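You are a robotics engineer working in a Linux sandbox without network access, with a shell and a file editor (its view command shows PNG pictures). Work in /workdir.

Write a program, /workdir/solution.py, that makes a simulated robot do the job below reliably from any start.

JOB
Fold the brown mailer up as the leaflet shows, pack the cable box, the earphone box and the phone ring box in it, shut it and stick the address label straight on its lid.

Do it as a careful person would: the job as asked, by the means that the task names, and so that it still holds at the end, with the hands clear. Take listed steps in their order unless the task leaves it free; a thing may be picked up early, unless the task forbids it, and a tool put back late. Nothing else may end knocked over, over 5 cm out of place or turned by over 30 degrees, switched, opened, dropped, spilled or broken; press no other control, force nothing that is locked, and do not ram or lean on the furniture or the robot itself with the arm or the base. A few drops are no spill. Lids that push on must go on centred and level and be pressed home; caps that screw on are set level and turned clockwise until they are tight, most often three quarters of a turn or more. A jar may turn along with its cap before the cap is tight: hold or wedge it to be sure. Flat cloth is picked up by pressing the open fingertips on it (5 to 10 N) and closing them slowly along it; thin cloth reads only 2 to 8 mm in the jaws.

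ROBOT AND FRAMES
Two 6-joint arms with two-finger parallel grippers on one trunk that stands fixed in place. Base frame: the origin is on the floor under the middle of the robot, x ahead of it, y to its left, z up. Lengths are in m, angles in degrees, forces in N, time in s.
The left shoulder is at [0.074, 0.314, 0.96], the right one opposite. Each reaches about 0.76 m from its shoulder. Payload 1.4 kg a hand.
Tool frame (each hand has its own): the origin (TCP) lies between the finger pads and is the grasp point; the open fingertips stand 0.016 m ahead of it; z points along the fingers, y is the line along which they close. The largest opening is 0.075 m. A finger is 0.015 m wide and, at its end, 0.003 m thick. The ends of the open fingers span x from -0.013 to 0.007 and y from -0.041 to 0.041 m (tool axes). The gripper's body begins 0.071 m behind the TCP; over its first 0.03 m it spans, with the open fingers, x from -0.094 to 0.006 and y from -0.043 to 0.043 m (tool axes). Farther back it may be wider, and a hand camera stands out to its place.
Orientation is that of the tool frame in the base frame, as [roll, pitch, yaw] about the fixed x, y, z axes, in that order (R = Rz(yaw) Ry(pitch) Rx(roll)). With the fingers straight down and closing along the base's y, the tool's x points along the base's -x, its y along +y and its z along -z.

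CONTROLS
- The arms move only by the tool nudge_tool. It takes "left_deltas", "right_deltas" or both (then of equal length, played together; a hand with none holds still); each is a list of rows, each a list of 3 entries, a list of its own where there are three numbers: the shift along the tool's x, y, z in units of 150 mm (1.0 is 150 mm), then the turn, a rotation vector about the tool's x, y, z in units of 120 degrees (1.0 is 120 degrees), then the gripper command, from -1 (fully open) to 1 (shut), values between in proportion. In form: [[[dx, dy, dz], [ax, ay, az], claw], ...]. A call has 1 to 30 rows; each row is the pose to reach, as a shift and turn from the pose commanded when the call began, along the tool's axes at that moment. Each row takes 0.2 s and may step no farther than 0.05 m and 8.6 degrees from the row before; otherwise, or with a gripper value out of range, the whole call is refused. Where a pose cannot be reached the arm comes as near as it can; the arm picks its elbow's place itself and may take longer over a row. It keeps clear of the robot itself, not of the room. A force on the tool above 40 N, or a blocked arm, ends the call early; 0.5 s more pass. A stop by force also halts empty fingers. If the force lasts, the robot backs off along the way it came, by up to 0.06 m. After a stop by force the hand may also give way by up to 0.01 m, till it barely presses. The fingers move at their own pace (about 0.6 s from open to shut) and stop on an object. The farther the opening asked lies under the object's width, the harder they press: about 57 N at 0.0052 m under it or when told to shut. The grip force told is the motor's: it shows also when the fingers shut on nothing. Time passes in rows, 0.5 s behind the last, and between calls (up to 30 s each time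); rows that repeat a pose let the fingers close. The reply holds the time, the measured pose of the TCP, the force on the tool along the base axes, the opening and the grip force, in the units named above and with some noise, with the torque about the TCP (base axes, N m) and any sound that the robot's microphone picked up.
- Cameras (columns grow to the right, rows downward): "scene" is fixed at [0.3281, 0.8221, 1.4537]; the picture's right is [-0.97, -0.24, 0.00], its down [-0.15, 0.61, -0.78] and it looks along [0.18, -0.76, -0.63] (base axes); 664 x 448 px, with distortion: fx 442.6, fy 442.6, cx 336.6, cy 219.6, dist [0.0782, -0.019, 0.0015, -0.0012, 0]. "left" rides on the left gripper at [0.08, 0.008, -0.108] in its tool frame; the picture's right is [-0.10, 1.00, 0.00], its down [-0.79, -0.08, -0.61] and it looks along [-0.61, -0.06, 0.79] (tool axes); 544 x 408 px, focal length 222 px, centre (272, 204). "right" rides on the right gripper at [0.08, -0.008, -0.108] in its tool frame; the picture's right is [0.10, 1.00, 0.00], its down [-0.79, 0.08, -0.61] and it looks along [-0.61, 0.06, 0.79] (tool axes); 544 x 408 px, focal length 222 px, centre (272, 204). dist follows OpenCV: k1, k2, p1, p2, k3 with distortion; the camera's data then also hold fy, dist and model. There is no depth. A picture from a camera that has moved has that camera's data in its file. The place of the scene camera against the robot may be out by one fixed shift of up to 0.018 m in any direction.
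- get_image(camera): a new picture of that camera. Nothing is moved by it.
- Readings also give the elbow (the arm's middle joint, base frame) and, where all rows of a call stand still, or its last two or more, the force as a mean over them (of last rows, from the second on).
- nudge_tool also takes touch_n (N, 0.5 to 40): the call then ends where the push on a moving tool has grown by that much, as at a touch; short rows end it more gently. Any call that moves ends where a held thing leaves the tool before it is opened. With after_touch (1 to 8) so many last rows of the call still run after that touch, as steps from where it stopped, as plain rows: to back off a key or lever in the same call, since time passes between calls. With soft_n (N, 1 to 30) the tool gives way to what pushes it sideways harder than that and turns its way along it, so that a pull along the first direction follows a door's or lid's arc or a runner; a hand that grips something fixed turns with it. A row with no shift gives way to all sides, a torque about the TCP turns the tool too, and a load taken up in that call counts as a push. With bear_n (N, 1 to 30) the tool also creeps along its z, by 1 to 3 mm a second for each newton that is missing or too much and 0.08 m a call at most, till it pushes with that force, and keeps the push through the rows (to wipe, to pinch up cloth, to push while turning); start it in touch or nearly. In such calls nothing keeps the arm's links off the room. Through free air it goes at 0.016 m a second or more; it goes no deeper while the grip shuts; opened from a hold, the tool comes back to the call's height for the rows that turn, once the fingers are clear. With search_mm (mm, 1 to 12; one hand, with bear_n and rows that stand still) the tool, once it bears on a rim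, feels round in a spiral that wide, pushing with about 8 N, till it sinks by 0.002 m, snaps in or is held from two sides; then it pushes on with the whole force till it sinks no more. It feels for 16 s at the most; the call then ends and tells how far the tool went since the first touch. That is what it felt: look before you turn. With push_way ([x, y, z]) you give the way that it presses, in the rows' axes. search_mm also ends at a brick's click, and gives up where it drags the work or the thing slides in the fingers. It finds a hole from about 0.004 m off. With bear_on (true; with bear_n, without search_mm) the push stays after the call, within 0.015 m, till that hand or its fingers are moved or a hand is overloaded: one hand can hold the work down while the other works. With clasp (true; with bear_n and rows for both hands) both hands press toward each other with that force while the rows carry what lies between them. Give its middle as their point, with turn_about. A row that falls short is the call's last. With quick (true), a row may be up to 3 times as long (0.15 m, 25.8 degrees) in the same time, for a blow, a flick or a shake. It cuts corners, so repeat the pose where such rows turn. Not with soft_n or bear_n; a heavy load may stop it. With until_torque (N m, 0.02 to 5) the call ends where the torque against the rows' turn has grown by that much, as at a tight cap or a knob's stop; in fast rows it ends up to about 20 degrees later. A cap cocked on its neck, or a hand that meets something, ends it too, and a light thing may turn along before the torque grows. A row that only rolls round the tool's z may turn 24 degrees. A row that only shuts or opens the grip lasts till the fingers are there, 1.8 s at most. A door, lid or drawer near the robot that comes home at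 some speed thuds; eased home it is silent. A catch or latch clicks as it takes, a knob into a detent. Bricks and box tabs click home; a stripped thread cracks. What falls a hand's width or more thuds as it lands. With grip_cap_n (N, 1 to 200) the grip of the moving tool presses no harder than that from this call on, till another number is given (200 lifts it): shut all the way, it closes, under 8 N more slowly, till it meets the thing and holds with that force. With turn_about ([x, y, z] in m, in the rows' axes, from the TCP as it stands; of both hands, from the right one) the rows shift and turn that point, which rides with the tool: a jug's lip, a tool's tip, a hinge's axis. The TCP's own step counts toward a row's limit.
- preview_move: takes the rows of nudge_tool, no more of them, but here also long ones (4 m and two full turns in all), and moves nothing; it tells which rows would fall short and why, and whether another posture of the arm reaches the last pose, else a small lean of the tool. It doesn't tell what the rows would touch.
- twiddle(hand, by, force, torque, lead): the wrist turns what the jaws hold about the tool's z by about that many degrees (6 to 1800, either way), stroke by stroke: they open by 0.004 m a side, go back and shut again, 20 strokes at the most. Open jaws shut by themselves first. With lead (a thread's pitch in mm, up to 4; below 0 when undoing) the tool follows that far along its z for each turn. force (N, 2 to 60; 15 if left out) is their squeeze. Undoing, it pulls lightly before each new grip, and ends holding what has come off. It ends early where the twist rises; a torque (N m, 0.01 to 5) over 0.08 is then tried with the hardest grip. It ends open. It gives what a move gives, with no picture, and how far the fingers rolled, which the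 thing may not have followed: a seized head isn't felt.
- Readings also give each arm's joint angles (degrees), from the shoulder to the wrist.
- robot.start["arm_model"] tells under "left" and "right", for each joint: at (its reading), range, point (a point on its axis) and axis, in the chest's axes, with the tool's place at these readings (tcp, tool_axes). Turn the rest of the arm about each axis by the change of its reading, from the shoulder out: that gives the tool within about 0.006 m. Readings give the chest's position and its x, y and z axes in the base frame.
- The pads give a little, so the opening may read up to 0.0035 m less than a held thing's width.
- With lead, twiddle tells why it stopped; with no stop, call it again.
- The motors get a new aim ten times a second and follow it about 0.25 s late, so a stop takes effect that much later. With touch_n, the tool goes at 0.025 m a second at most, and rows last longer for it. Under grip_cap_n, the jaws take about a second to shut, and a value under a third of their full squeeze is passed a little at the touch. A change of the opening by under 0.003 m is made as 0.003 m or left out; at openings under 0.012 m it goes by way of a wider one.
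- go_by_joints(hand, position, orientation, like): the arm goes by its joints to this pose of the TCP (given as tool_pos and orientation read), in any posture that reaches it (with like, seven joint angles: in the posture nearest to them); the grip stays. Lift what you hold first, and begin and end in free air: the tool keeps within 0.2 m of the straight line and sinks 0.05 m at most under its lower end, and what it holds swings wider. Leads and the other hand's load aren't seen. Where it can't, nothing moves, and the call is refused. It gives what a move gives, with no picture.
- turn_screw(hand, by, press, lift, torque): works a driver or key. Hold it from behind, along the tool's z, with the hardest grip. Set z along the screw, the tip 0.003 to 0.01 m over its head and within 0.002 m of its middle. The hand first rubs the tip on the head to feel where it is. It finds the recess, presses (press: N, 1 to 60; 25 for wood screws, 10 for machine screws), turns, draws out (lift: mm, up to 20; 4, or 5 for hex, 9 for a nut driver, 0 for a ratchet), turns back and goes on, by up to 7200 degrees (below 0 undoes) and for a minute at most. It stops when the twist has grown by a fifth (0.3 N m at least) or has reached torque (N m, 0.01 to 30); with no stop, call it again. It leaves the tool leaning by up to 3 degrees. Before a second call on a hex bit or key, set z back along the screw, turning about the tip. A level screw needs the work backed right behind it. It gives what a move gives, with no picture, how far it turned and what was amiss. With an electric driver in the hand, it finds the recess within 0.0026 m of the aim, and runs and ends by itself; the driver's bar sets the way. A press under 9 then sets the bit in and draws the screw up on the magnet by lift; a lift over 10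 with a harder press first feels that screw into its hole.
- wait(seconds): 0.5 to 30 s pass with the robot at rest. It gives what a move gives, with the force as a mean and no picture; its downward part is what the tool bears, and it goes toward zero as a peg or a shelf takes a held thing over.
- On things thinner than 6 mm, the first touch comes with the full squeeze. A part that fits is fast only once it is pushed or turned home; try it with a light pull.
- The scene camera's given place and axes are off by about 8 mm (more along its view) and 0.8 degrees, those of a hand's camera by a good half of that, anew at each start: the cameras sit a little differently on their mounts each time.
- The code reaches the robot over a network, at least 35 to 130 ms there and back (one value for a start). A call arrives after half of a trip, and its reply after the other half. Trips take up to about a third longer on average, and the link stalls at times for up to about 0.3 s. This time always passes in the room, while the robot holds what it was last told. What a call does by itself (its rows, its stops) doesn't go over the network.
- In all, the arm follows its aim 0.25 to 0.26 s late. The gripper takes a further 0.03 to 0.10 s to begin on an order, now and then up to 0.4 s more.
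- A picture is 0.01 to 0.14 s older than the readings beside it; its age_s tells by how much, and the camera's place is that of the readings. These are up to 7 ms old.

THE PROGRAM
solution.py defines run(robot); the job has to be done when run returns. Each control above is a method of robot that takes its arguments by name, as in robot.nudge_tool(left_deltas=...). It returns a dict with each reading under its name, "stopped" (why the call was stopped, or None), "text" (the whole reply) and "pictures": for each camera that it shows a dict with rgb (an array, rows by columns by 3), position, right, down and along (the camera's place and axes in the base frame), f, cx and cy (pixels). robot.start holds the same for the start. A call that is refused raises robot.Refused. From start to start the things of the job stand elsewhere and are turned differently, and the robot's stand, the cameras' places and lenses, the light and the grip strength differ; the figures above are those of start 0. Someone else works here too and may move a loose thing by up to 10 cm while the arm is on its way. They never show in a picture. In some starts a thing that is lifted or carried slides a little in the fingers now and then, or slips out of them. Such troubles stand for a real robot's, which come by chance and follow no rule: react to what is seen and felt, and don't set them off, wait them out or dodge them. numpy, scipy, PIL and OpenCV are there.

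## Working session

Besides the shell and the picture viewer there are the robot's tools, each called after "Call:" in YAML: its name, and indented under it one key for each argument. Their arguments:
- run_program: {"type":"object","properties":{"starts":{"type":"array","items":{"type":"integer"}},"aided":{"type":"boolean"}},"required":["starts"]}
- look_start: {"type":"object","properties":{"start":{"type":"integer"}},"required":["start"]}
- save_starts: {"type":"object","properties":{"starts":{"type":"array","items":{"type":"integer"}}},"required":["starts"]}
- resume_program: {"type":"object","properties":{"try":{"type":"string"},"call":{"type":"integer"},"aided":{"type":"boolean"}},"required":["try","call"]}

Start 0 reads:
clock: 0.0
left_tool_pos: [0.2166, 0.5076, 1.0055]
left_orientation: [178.9, 0.2, 179.9]
left_ft_force: [-0.3, -0.3, -0.6]
left_moment: [0.0, 0.01, 0.0]
left_gripper_width: 0.0749
left_finger_force: 0.2
left_joint angles: [-45.7, 2.9, 0.0, 95.8, 80.4, 90.6, -45.7]
left_elbow: [0.083, 0.3238, 1.2243]
right_tool_pos: [0.2707, -0.0328, 0.967]
right_orientation: [179.4, 0.0, -179.9]
right_ft_force: [-0.2, 0.6, -0.2]
right_moment: [-0.01, -0.02, -0.01]
right_gripper_width: 0.0749
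right_finger_force: 0.0
right_joint angles: [46.2, 21.1, 0.0, 82.4, 76.0, 89.6, 46.1]
right_elbow: [0.14, -0.2171, 1.2061]
chest position: [-0.0001, 0.0, 0.9599]
chest axes: [[1.0, -0.0002, 0.0], [0.0002, 1.0, 0.0], [0.0, 0.0, 1.0]]
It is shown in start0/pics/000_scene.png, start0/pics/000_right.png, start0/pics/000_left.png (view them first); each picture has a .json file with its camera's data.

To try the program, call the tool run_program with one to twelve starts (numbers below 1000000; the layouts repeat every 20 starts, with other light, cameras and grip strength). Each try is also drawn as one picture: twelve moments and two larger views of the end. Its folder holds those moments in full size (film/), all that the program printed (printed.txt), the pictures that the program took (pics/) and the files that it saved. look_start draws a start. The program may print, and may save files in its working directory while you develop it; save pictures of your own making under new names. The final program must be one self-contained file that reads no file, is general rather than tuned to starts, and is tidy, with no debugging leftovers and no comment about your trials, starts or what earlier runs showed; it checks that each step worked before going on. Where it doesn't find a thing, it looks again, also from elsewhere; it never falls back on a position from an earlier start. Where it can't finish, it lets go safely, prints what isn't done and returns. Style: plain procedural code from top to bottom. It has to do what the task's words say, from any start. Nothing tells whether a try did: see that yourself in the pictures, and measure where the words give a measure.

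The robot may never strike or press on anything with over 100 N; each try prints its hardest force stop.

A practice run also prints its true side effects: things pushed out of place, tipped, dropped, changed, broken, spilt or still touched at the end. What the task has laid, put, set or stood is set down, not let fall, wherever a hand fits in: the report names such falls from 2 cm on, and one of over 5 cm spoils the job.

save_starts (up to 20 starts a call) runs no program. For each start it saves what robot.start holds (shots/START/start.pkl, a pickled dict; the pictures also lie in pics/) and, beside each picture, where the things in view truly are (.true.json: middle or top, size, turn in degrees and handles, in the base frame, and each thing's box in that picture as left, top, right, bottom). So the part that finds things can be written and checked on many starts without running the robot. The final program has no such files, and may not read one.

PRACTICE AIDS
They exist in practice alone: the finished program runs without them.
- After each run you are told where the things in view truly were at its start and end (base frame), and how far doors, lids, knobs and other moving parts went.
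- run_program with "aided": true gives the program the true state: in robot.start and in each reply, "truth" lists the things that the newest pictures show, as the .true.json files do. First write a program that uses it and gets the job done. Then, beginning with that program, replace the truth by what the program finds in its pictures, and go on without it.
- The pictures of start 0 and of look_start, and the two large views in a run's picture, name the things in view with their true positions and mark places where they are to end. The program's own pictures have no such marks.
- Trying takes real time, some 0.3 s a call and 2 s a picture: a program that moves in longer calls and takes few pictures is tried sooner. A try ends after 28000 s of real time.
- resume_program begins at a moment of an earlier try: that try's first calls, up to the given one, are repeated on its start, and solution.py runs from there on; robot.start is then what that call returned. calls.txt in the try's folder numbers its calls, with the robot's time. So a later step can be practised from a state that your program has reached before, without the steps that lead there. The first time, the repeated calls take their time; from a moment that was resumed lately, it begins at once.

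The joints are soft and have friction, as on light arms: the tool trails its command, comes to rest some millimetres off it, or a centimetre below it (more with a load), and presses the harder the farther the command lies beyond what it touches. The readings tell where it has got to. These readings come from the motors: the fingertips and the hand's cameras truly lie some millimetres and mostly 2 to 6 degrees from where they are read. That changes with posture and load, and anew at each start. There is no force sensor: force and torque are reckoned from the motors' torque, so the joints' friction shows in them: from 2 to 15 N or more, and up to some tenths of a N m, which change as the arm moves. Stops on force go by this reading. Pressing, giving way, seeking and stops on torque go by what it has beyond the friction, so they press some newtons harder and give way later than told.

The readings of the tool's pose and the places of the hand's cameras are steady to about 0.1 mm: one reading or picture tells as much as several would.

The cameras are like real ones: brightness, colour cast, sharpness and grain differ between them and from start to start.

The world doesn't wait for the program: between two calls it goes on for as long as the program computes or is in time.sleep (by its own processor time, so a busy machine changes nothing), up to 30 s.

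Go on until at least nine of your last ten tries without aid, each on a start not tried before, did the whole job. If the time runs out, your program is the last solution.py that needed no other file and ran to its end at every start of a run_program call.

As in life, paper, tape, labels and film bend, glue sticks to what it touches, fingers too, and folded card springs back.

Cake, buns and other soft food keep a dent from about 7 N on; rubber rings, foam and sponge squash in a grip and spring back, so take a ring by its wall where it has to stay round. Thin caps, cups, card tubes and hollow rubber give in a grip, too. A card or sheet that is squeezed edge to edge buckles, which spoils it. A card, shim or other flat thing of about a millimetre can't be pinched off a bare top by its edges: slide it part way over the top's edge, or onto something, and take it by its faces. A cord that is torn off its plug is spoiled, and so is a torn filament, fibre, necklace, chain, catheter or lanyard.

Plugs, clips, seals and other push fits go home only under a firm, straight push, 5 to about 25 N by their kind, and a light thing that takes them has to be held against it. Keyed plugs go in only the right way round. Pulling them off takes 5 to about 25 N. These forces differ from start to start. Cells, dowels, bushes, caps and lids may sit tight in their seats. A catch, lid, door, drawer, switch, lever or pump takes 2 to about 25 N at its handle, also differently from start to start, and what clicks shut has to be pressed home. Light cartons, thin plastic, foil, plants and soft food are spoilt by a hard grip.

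```bash
cd /workdir; ls -laR . | head -50; cat start0/pics/*.json; nproc; free -g; python3 --version
```

```text
.:
total 16
drwxr-xr-x  4 agent agent 4096 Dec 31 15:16 .
drwxr-xr-x 22 root  root  4096 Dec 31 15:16 ..
drwxr-xr-x  2 agent agent 4096 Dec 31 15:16 pics
drwxr-xr-x  3 agent agent 4096 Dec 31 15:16 start0

./pics:
total 8
drwxr-xr-x 2 agent agent 4096 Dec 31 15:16 .
drwxr-xr-x 4 agent agent 4096 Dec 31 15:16 ..

./start0:
total 12
drwxr-xr-x 3 agent agent 4096 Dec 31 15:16 .
drwxr-xr-x 4 agent agent 4096 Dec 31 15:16 ..
drwxr-xr-x 2 agent agent 4096 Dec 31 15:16 pics

./start0/pics:
total 1040
drwxr-xr-x 2 agent agent   4096 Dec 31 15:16 .
drwxr-xr-x 3 agent agent   4096 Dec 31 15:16 ..
-rw-r--r-- 1 agent agent    197 Jan  1  1970 000_left.json
-rw-r--r-- 1 agent agent 289588 Jan  1  1970 000_left.png
-rw-r--r-- 1 agent agent    197 Jan  1  1970 000_right.json
-rw-r--r-- 1 agent agent 290416 Jan  1  1970 000_right.png
-rw-r--r-- 1 agent agent    277 Jan  1  1970 000_scene.json
-rw-r--r-- 1 agent agent 460448 Jan  1  1970 000_scene.png
{"position": [0.1362, 0.5148, 1.1129], "right": [0.0981, 0.995, 0.019], "down": [0.7837, -0.0889, 0.6148], "along": [0.6134, -0.0454, -0.7884], "f": 222.2, "cx": 272.0, "cy": 204.0, "age_s": 0.044}{"position": [0.1915, -0.0425, 1.0748], "right": [-0.0991, 0.9951, 0.0091], "down": [0.7858, 0.0727, 0.6143], "along": [0.6106, 0.068, -0.789], "f": 222.2, "cx": 272.0, "cy": 204.0, "age_s": 0.024}{"position": [0.3281, 0.8221, 1.4537], "right": [-0.9717, -0.2364, 0.0], "down": [-0.1481, 0.6085, -0.7796], "along": [0.1843, -0.7575, -0.6263], "f": 442.6, "cx": 336.6, "cy": 219.6, "fy": 442.6, "dist": [0.0782, -0.019, 0.0015, -0.0012, 0], "model": "radial", "age_s": 0.101}2
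               total        used        free      shared  buff/cache   available
Mem:               3           0           3           0           0           3
Swap:              0           0           0
Python 3.13.15
```

View /workdir/start0/pics/000_scene.png

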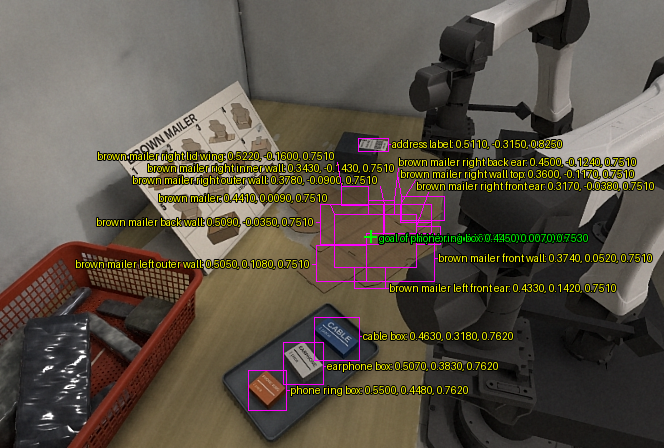

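View /workdir/start0/pics/000_right.png

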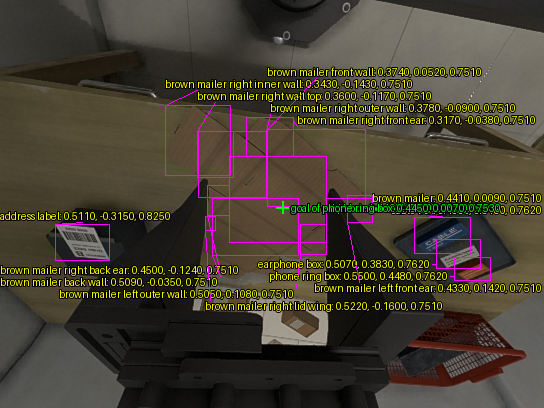

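View /workdir/start0/pics/000_left.png

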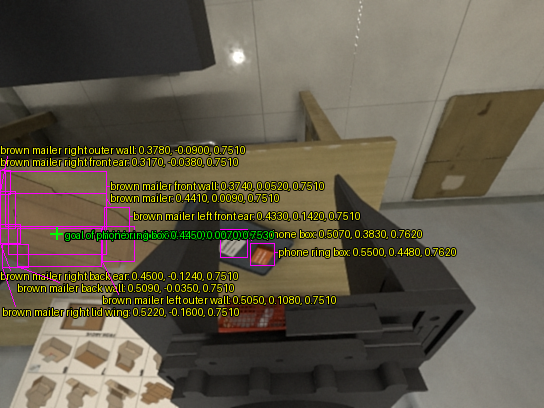

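Call:
save_starts:
  starts: [0,1,2,3,4,5,6,7,8,9,10,11,12,13,14,15,16,17,18,19]

```text
shots/0: start.pkl, pics/000_scene.true.json, pics/000_right.true.json, pics/000_left.true.json
shots/1: start.pkl, pics/000_scene.true.json, pics/000_right.true.json, pics/000_left.true.json
shots/2: start.pkl, pics/000_scene.true.json, pics/000_right.true.json, pics/000_left.true.json
shots/3: start.pkl, pics/000_scene.true.json, pics/000_right.true.json, pics/000_left.true.json
shots/4: start.pkl, pics/000_scene.true.json, pics/000_right.true.json, pics/000_left.true.json
shots/5: start.pkl, pics/000_scene.true.json, pics/000_right.true.json, pics/000_left.true.json
shots/6: start.pkl, pics/000_scene.true.json, pics/000_right.true.json, pics/000_left.true.json
shots/7: start.pkl, pics/000_scene.true.json, pics/000_right.true.json, pics/000_left.true.json
shots/8: start.pkl, pics/000_scene.true.json, pics/000_right.true.json, pics/000_left.true.json
shots/9: start.pkl, pics/000_scene.true.json, pics/000_right.true.json, pics/000_left.true.json
shots/10: start.pkl, pics/000_scene.true.json, pics/000_right.true.json, pics/000_left.true.json
shots/11: start.pkl, pics/000_scene.true.json, pics/000_right.true.json, pics/000_left.true.json
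shots/12: start.pkl, pics/000_scene.true.json, pics/000_right.true.json, pics/000_left.true.json
shots/13: start.pkl, pics/000_scene.true.json, pics/000_right.true.json, pics/000_left.true.json
shots/14: start.pkl, pics/000_scene.true.json, pics/000_right.true.json, pics/000_left.true.json
shots/15: start.pkl, pics/000_scene.true.json, pics/000_right.true.json, pics/000_left.true.json
shots/16: start.pkl, pics/000_scene.true.json, pics/000_right.true.json, pics/000_left.true.json
shots/17: start.pkl, pics/000_scene.true.json, pics/000_right.true.json, pics/000_left.true.json
shots/18: start.pkl, pics/000_scene.true.json, pics/000_right.true.json, pics/000_left.true.json
shots/19: start.pkl, pics/000_scene.true.json, pics/000_right.true.json, pics/000_left.true.json
```

```bash
cd /workdir; ls -la shots/0 shots/0/pics; python3 -c "
import json,pickle
for c in ['scene','right','left']:
    d=json.load(open(f'shots/0/pics/000_{c}.true.json'))
    print(c, type(d))
    for t in (d if isinstance(d,list) else d.items()): print(t)
s=pickle.load(open('shots/0/start.pkl','rb'))
for k,v in s.items():
    if k!='pictures': print(k,':',v)
for k,v in s['pictures'].items(): print(k,{a:b for a,b in v.items() if a!='rgb'})
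"; pip list 2>/dev/null
```

```text
shots/0:
total 2192
drwxr-xr-x  3 agent agent    4096 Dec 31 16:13 .
drwxr-xr-x 22 agent agent    4096 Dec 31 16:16 ..
drwxr-xr-x  2 agent agent    4096 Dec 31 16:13 pics
-rw-r--r--  1 agent agent 2228904 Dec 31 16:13 start.pkl

shots/0/pics:
total 1016
drwxr-xr-x 2 agent agent   4096 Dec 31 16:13 .
drwxr-xr-x 3 agent agent   4096 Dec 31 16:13 ..
-rw-r--r-- 1 agent agent    197 Jan  1  1970 000_left.json
-rw-r--r-- 1 agent agent 276857 Jan  1  1970 000_left.png
-rw-r--r-- 1 agent agent   3243 Jan  1  1970 000_left.true.json
-rw-r--r-- 1 agent agent    197 Jan  1  1970 000_right.json
-rw-r--r-- 1 agent agent 272562 Jan  1  1970 000_right.png
-rw-r--r-- 1 agent agent   3375 Jan  1  1970 000_right.true.json
-rw-r--r-- 1 agent agent    277 Jan  1  1970 000_scene.json
-rw-r--r-- 1 agent agent 451759 Jan  1  1970 000_scene.png
-rw-r--r-- 1 agent agent   3376 Jan  1  1970 000_scene.true.json
scene <class 'dict'>
('time_s', 0.0)
('things', [{'name': 'brown mailer', 'centre': [0.441, 0.009, 0.751], 'size': [0.176, 0.103, 0.003], 'yaw': -123.0, 'tilt': 0, 'foot_top_z': [0.75, 0.753], 'box': [334, 214, 416, 267]}, {'name': 'cable box', 'centre': [0.463, 0.318, 0.762], 'size': [0.08, 0.04, 0.016], 'yaw': 149.0, 'tilt': 0, 'foot_top_z': [0.754, 0.77], 'box': [314, 317, 359, 360]}, {'name': 'brown mailer inside', 'top': [0.445, 0.007, 0.753], 'size': [0.132, 0.076], 'yaw': -123.0}, {'name': 'earphone box', 'centre': [0.507, 0.383, 0.762], 'size': [0.062, 0.042, 0.017], 'yaw': 141.0, 'tilt': 0, 'foot_top_z': [0.754, 0.771], 'box': [283, 342, 323, 384]}, {'name': 'phone ring box', 'centre': [0.55, 0.448, 0.762], 'size': [0.05, 0.04, 0.016], 'yaw': 152.0, 'tilt': 0, 'foot_top_z': [0.754, 0.77], 'box': [248, 370, 286, 410]}, {'name': 'address label', 'centre':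 [0.511, -0.315, 0.825], 'size': [0.056, 0.078, 0.0], 'yaw': -90.0, 'tilt': 0, 'foot_top_z': [0.825, 0.826], 'box': [358, 138, 388, 151]}, {'name': 'brown mailer right front ear', 'centre': [0.317, -0.038, 0.751], 'handles': [[0.311, -0.055, 0.751]], 'moves': 'turns', 'axis': [-0.84, 0.54, 0.0], 'pivot': [0.327, -0.018, 0.751], 'now': -0.0, 'shut_open': [90.0, 0.0], 'box': [416, 226, 440, 244]}, {'name': 'brown mailer right outer wall', 'centre': [0.378, -0.09, 0.751], 'moves': 'turns', 'axis': [-0.84, 0.54, 0.0], 'pivot': [0.394, -0.065, 0.751], 'now': -0.0, 'shut_open': [90.0, 0.0], 'box': [384, 204, 431, 233]}, {'name': 'brown mailer right wall top', 'centre': [0.36, -0.117, 0.751], 'moves': 'turns', 'axis': [-0.84, 0.54, 0.0], 'pivot': [0.362, -0.114, 0.751], 'now': -0.0, 'shut_open': [90.0, 0.0], 'box': [400, 204, 431, 222]}, {'name': 'brown mailer right inner wall', 'centre': [0.343, -0.143, 0.751], 'handles': [[0.332, -0.161, 0.751]], 'moves': 'turns', 'axis': [-0.84, 0.54, 0.0], 'pivot': [0.358, -0.12, 0.751], 'now': 0.0, 'shut_open': [90.0, 0.0], 'box': [401, 196, 444, 220]}, {'name': 'brown mailer front wall', 'centre': [0.374, 0.052, 0.751], 'moves': 'turns', 'axis': [0.54, 0.84, 0.0], 'pivot': [0.398, 0.037, 0.751], 'now': 0.0, 'shut_open': [90.0, 0.0], 'box': [366, 233, 434, 281]}, {'name': 'brown mailer right back ear', 'centre': [0.45, -0.124, 0.751], 'handles': [[0.437, -0.136, 0.751]], 'moves': 'turns', 'axis': [-0.84, 0.54, 0.0], 'pivot': [0.464, -0.107, 0.751], 'now': 0.0, 'shut_open': [90.0, 0.0], 'box': [368, 200, 394, 214]}, {'name': 'brown mailer back wall', 'centre': [0.509, -0.035, 0.751], 'moves': 'turns', 'axis': [-0.54, -0.84, 0.0], 'pivot': [0.485, -0.019, 0.751], 'now': -0.0, 'shut_open': [90.0, 0.0], 'box': [320, 204, 383, 244]}, {'name': 'brown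 mailer left front ear', 'centre': [0.433, 0.142, 0.751], 'handles': [[0.446, 0.154, 0.751]], 'moves': 'turns', 'axis': [0.84, -0.54, 0.0], 'pivot': [0.419, 0.124, 0.751], 'now': -0.0, 'shut_open': [90.0, 0.0], 'box': [354, 267, 385, 288]}, {'name': 'brown mailer left outer wall', 'centre': [0.505, 0.108, 0.751], 'moves': 'turns', 'axis': [0.84, -0.54, 0.0], 'pivot': [0.489, 0.083, 0.751], 'now': -0.0, 'shut_open': [90.0, 0.0], 'box': [316, 245, 366, 281]}, {'name': 'brown mailer right lid wing', 'centre': [0.522, -0.16, 0.751], 'handles': [[0.52, -0.182, 0.751]], 'moves': 'turns', 'axis': [-0.84, 0.54, 0.0], 'pivot': [0.532, -0.141, 0.751], 'now': 0.0, 'shut_open': [90.0, 0.0], 'box': [341, 186, 368, 205]}])
right <class 'dict'>
('time_s', 0.0)
('things', [{'name': 'brown mailer', 'centre': [0.441, 0.009, 0.751], 'size': [0.176, 0.103, 0.003], 'yaw': -123.0, 'tilt': 0, 'foot_top_z': [0.75, 0.753], 'box': [229, 156, 326, 242]}, {'name': 'cable box', 'centre': [0.463, 0.318, 0.762], 'size': [0.08, 0.04, 0.016], 'yaw': 149.0, 'tilt': 0, 'foot_top_z': [0.754, 0.77], 'box': [414, 217, 470, 253]}, {'name': 'brown mailer inside', 'top': [0.445, 0.007, 0.753], 'size': [0.132, 0.076], 'yaw': -123.0}, {'name': 'earphone box', 'centre': [0.507, 0.383, 0.762], 'size': [0.062, 0.042, 0.017], 'yaw': 141.0, 'tilt': 0, 'foot_top_z': [0.754, 0.771], 'box': [436, 239, 480, 268]}, {'name': 'phone ring box', 'centre': [0.55, 0.448, 0.762], 'size': [0.05, 0.04, 0.016], 'yaw': 152.0, 'tilt': 0, 'foot_top_z': [0.754, 0.77], 'box': [454, 257, 490, 280]}, {'name': 'address label', 'centre': [0.511, -0.315, 0.825], 'size': [0.056, 0.078, 0.0], 'yaw': -90.0, 'tilt': 0, 'foot_top_z': [0.825, 0.826], 'box': [55, 224, 109, 260]}, {'name': 'brown mailer right front ear', 'centre': [0.317, -0.038, 0.751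], 'handles': [[0.311, -0.055, 0.751]], 'moves': 'turns', 'axis': [-0.84, 0.54, 0.0], 'pivot': [0.327, -0.018, 0.751], 'now': -0.0, 'shut_open': [90.0, 0.0], 'box': [246, 117, 293, 156]}, {'name': 'brown mailer right outer wall', 'centre': [0.378, -0.09, 0.751], 'moves': 'turns', 'axis': [-0.84, 0.54, 0.0], 'pivot': [0.394, -0.065, 0.751], 'now': -0.0, 'shut_open': [90.0, 0.0], 'box': [198, 131, 266, 197]}, {'name': 'brown mailer right wall top', 'centre': [0.36, -0.117, 0.751], 'moves': 'turns', 'axis': [-0.84, 0.54, 0.0], 'pivot': [0.362, -0.114, 0.751], 'now': -0.0, 'shut_open': [90.0, 0.0], 'box': [197, 131, 233, 177]}, {'name': 'brown mailer right inner wall', 'centre': [0.343, -0.143, 0.751], 'handles': [[0.332, -0.161, 0.751]], 'moves': 'turns', 'axis': [-0.84, 0.54, 0.0], 'pivot': [0.358, -0.12, 0.751], 'now': 0.0, 'shut_open': [90.0, 0.0], 'box': [165, 105, 230, 175]}, {'name': 'brown mailer front wall', 'centre': [0.374, 0.052, 0.751], 'moves': 'turns', 'axis': [0.54, 0.84, 0.0], 'pivot': [0.398, 0.037, 0.751], 'now': 0.0, 'shut_open': [90.0, 0.0], 'box': [267, 129, 365, 206]}, {'name': 'brown mailer right back ear', 'centre': [0.45, -0.124, 0.751], 'handles': [[0.437, -0.136, 0.751]], 'moves': 'turns', 'axis': [-0.84, 0.54, 0.0], 'pivot': [0.464, -0.107, 0.751], 'now': 0.0, 'shut_open': [90.0, 0.0], 'box': [207, 185, 229, 215]}, {'name': 'brown mailer back wall', 'centre': [0.509, -0.035, 0.751], 'moves': 'turns', 'axis': [-0.54, -0.84, 0.0], 'pivot': [0.485, -0.019, 0.751], 'now': -0.0, 'shut_open': [90.0, 0.0], 'box': [212, 198, 298, 255]}, {'name': 'brown mailer left front ear', 'centre': [0.433, 0.142, 0.751], 'handles': [[0.446, 0.154, 0.751]], 'moves': 'turns', 'axis': [0.84, -0.54, 0.0], 'pivot': [0.419, 0.124, 0.751], 'now': -0.0, 'shut_open': [90.0, 0.0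], 'box': [347, 195, 372, 222]}, {'name': 'brown mailer left outer wall', 'centre': [0.505, 0.108, 0.751], 'moves': 'turns', 'axis': [0.84, -0.54, 0.0], 'pivot': [0.489, 0.083, 0.751], 'now': -0.0, 'shut_open': [90.0, 0.0], 'box': [300, 224, 326, 254]}, {'name': 'brown mailer right lid wing', 'centre': [0.522, -0.16, 0.751], 'handles': [[0.52, -0.182, 0.751]], 'moves': 'turns', 'axis': [-0.84, 0.54, 0.0], 'pivot': [0.532, -0.141, 0.751], 'now': 0.0, 'shut_open': [90.0, 0.0], 'box': [205, 216, 215, 230]}])
left <class 'dict'>
('time_s', 0.0)
('things', [{'name': 'brown mailer', 'centre': [0.441, 0.009, 0.751], 'size': [0.176, 0.103, 0.003], 'yaw': -123.0, 'tilt': 0, 'foot_top_z': [0.75, 0.753], 'box': [8, 193, 106, 254]}, {'name': 'cable box', 'centre': [0.463, 0.318, 0.762], 'size': [0.08, 0.04, 0.016], 'yaw': 149.0, 'tilt': 0, 'foot_top_z': [0.754, 0.77]}, {'name': 'brown mailer inside', 'top': [0.445, 0.007, 0.753], 'size': [0.132, 0.076], 'yaw': -123.0}, {'name': 'earphone box', 'centre': [0.507, 0.383, 0.762], 'size': [0.062, 0.042, 0.017], 'yaw': 141.0, 'tilt': 0, 'foot_top_z': [0.754, 0.771], 'box': [220, 229, 247, 257]}, {'name': 'phone ring box', 'centre': [0.55, 0.448, 0.762], 'size': [0.05, 0.04, 0.016], 'yaw': 152.0, 'tilt': 0, 'foot_top_z': [0.754, 0.77], 'box': [250, 243, 274, 265]}, {'name': 'address label', 'centre': [0.511, -0.315, 0.825], 'size': [0.056, 0.078, 0.0], 'yaw': -90.0, 'tilt': 0, 'foot_top_z': [0.825, 0.826]}, {'name': 'brown mailer right front ear', 'centre': [0.317, -0.038, 0.751], 'handles': [[0.311, -0.055, 0.751]], 'moves': 'turns', 'axis': [-0.84, 0.54, 0.0], 'pivot': [0.327, -0.018, 0.751], 'now': -0.0, 'shut_open': [90.0, 0.0], 'box': [0, 170, 10, 194]}, {'name': 'brown mailer right outer wall', 'centre': [0.378, -0.09, 0.751], 'moves':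 'turns', 'axis': [-0.84, 0.54, 0.0], 'pivot': [0.394, -0.065, 0.751], 'now': -0.0, 'shut_open': [90.0, 0.0], 'box': [0, 191, 15, 228]}, {'name': 'brown mailer right wall top', 'centre': [0.36, -0.117, 0.751], 'moves': 'turns', 'axis': [-0.84, 0.54, 0.0], 'pivot': [0.362, -0.114, 0.751], 'now': -0.0, 'shut_open': [90.0, 0.0]}, {'name': 'brown mailer right inner wall', 'centre': [0.343, -0.143, 0.751], 'handles': [[0.332, -0.161, 0.751]], 'moves': 'turns', 'axis': [-0.84, 0.54, 0.0], 'pivot': [0.358, -0.12, 0.751], 'now': 0.0, 'shut_open': [90.0, 0.0]}, {'name': 'brown mailer front wall', 'centre': [0.374, 0.052, 0.751], 'moves': 'turns', 'axis': [0.54, 0.84, 0.0], 'pivot': [0.398, 0.037, 0.751], 'now': 0.0, 'shut_open': [90.0, 0.0], 'box': [5, 171, 106, 226]}, {'name': 'brown mailer right back ear', 'centre': [0.45, -0.124, 0.751], 'handles': [[0.437, -0.136, 0.751]], 'moves': 'turns', 'axis': [-0.84, 0.54, 0.0], 'pivot': [0.464, -0.107, 0.751], 'now': 0.0, 'shut_open': [90.0, 0.0], 'box': [0, 224, 20, 243]}, {'name': 'brown mailer back wall', 'centre': [0.509, -0.035, 0.751], 'moves': 'turns', 'axis': [-0.54, -0.84, 0.0], 'pivot': [0.485, -0.019, 0.751], 'now': -0.0, 'shut_open': [90.0, 0.0], 'box': [17, 228, 101, 266]}, {'name': 'brown mailer left front ear', 'centre': [0.433, 0.142, 0.751], 'handles': [[0.446, 0.154, 0.751]], 'moves': 'turns', 'axis': [0.84, -0.54, 0.0], 'pivot': [0.419, 0.124, 0.751], 'now': -0.0, 'shut_open': [90.0, 0.0], 'box': [104, 207, 129, 232]}, {'name': 'brown mailer left outer wall', 'centre': [0.505, 0.108, 0.751], 'moves': 'turns', 'axis': [0.84, -0.54, 0.0], 'pivot': [0.489, 0.083, 0.751], 'now': -0.0, 'shut_open': [90.0, 0.0], 'box': [102, 226, 134, 261]}, {'name': 'brown mailer right lid wing', 'centre': [0.522, -0.16, 0.751], 'handles':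 [[0.52, -0.182, 0.751]], 'moves': 'turns', 'axis': [-0.84, 0.54, 0.0], 'pivot': [0.532, -0.141, 0.751], 'now': 0.0, 'shut_open': [90.0, 0.0], 'box': [2, 244, 28, 267]}])
stopped : None
text : clock: 0.0
left_tool_pos: [0.2166, 0.5076, 1.0055]
left_orientation: [178.9, 0.2, 179.9]
left_ft_force: [-0.3, -0.3, -0.6]
left_moment: [0.0, 0.01, 0.0]
left_gripper_width: 0.0749
left_finger_force: 0.2
left_joint angles: [-45.7, 2.9, 0.0, 95.8, 80.4, 90.6, -45.7]
left_elbow: [0.083, 0.3238, 1.2243]
right_tool_pos: [0.2707, -0.0328, 0.967]
right_orientation: [179.4, 0.0, -179.9]
right_ft_force: [-0.2, 0.6, -0.2]
right_moment: [-0.01, -0.02, -0.01]
right_gripper_width: 0.0749
right_finger_force: 0.0
right_joint angles: [46.2, 21.1, 0.0, 82.4, 76.0, 89.6, 46.1]
right_elbow: [0.14, -0.2171, 1.2061]
chest position: [-0.0001, 0.0, 0.9599]
chest axes: [[1.0, -0.0002, 0.0], [0.0002, 1.0, 0.0], [0.0, 0.0, 1.0]]
clock : 0.0
left_tool_pos : [0.2166, 0.5076, 1.0055]
left_orientation : [178.9, 0.2, 179.9]
left_ft_force : [-0.3, -0.3, -0.6]
left_moment : [0.0, 0.01, 0.0]
left_gripper_width : 0.0749
left_finger_force : 0.2
left_joint angles : [-45.7, 2.9, 0.0, 95.8, 80.4, 90.6, -45.7]
left_elbow : [0.083, 0.3238, 1.2243]
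right_tool_pos : [0.2707, -0.0328, 0.967]
right_orientation : [179.4, 0.0, -179.9]
right_ft_force : [-0.2, 0.6, -0.2]
right_moment : [-0.01, -0.02, -0.01]
right_gripper_width : 0.0749
right_finger_force : 0.0
right_joint angles : [46.2, 21.1, 0.0, 82.4, 76.0, 89.6, 46.1]
right_elbow : [0.14, -0.2171, 1.2061]
chest position : [-0.0001, 0.0, 0.9599]
chest axes : [[1.0, -0.0002, 0.0], [0.0002, 1.0, 0.0], [0.0, 0.0, 1.0]]
arm_model : {'left': {'at': [-45.67, 2.93, 0.0, 95.77, 80.35, 90.61, -45.72], 'range': [[-148.0, 173.0], [-88.0, 118.0], [0.0, 0.0], [2.0, 175.0], [-88.0, 88.0], [2.0, 178.0], [-118.0, 118.0]], 'point': [[0.06, 0.3, -0.0409], [0.074, 0.3143, 0.0], [0.074, 0.3143, 0.0], [0.0834, 0.3239, 0.2637], [0.259, 0.5037, 0.2859], [0.2874, 0.5328, 0.2126], [0.26, 0.5052, 0.1766]], 'axis': [[0.0, 0.0, -1.0], [-0.7153, 0.6988, 0.0], [0.0, 0.0, 0.0], [-0.7153, 0.6988, 0.0], [-0.7153, 0.6988, 0.0], [0.6987, 0.7152, 0.0166], [-0.004, -0.0192, 0.9998]], 'slides': [False, False, False, False, False, False, False], 'tcp': [0.2165, 0.5078, 0.0455], 'tool_axes': [[-1.0, 0.0008, -0.004], [0.0007, 0.9998, 0.0193], [0.004, 0.0192, -0.9998]]}, 'right': {'at': [46.21, 21.12, 0.0, 82.4, 76.05, 89.63, 46.12], 'range': [[-148.0, 173.0], [-88.0, 118.0], [0.0, 0.0], [2.0, 175.0], [-88.0, 88.0], [2.0, 178.0], [-118.0, 118.0]], 'point': [[0.06, -0.3, -0.0409], [0.0738, -0.2855, 0.0], [0.0738, -0.2855, 0.0], [0.1397, -0.2169, 0.2463], [0.3142, -0.0348, 0.2473], [0.342, -0.0059, 0.1736], [0.3147, -0.0341, 0.138]], 'axis': [[0.0, 0.0, 1.0], [-0.7218, 0.6921, 0.0], [0.0, 0.0, 0.0], [-0.7218, 0.6921, 0.0], [-0.7218, 0.6921, 0.0], [-0.6921, -0.7218, -0.0075], [0.0006, 0.0099, -1.0]], 'slides': [False, False, False, False, False, False, False], 'tcp': [0.2707, -0.0328, 0.007], 'tool_axes': [[-1.0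, -0.0015, -0.0006], [-0.0015, 1.0, 0.0099], [0.0006, 0.0099, -1.0]]}}
scene {'position': array([0.3281, 0.8221, 1.4537]), 'right': array([-0.9717, -0.2364,  0.    ]), 'down': array([-0.1481,  0.6085, -0.7796]), 'along': array([ 0.1843, -0.7575, -0.6263]), 'f': 442.6, 'cx': 336.6, 'cy': 219.6, 'fy': 442.6, 'dist': array([ 0.0782, -0.019 ,  0.0015, -0.0012,  0.    ]), 'model': 'radial', 'age_s': 0.101}
right {'position': array([ 0.1915, -0.0425,  1.0748]), 'right': array([-0.0991,  0.9951,  0.0091]), 'down': array([0.7858, 0.0727, 0.6143]), 'along': array([ 0.6106,  0.068 , -0.789 ]), 'f': 222.2, 'cx': 272.0, 'cy': 204.0, 'age_s': 0.024}
left {'position': array([0.1362, 0.5148, 1.1129]), 'right': array([0.0981, 0.995 , 0.019 ]), 'down': array([ 0.7837, -0.0889,  0.6148]), 'along': array([ 0.6134, -0.0454, -0.7884]), 'f': 222.2, 'cx': 272.0, 'cy': 204.0, 'age_s': 0.044}
```

```bash
cd /workdir; mkdir -p v; python3 -c "
import cv2,numpy as np
im=cv2.imread('shots/0/pics/000_scene.png')
cv2.imwrite('v/a.png',cv2.resize(im,None,fx=2.2,fy=2.2,interpolation=cv2.INTER_CUBIC))
im=cv2.imread('shots/0/pics/000_right.png')
cv2.imwrite('v/b.png',cv2.resize(im,None,fx=2.5,fy=2.5,interpolation=cv2.INTER_CUBIC))
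for k in range(2):
  ims=[cv2.imread(f'shots/{i}/pics/000_scene.png') for i in range(k*10+1,k*10+10)]
  cv2.imwrite(f'v/m{k}.png',np.vstack([np.hstack(ims[i*3:i*3+3]) for i in range(3)]))
"
```

```text
(no output)
```

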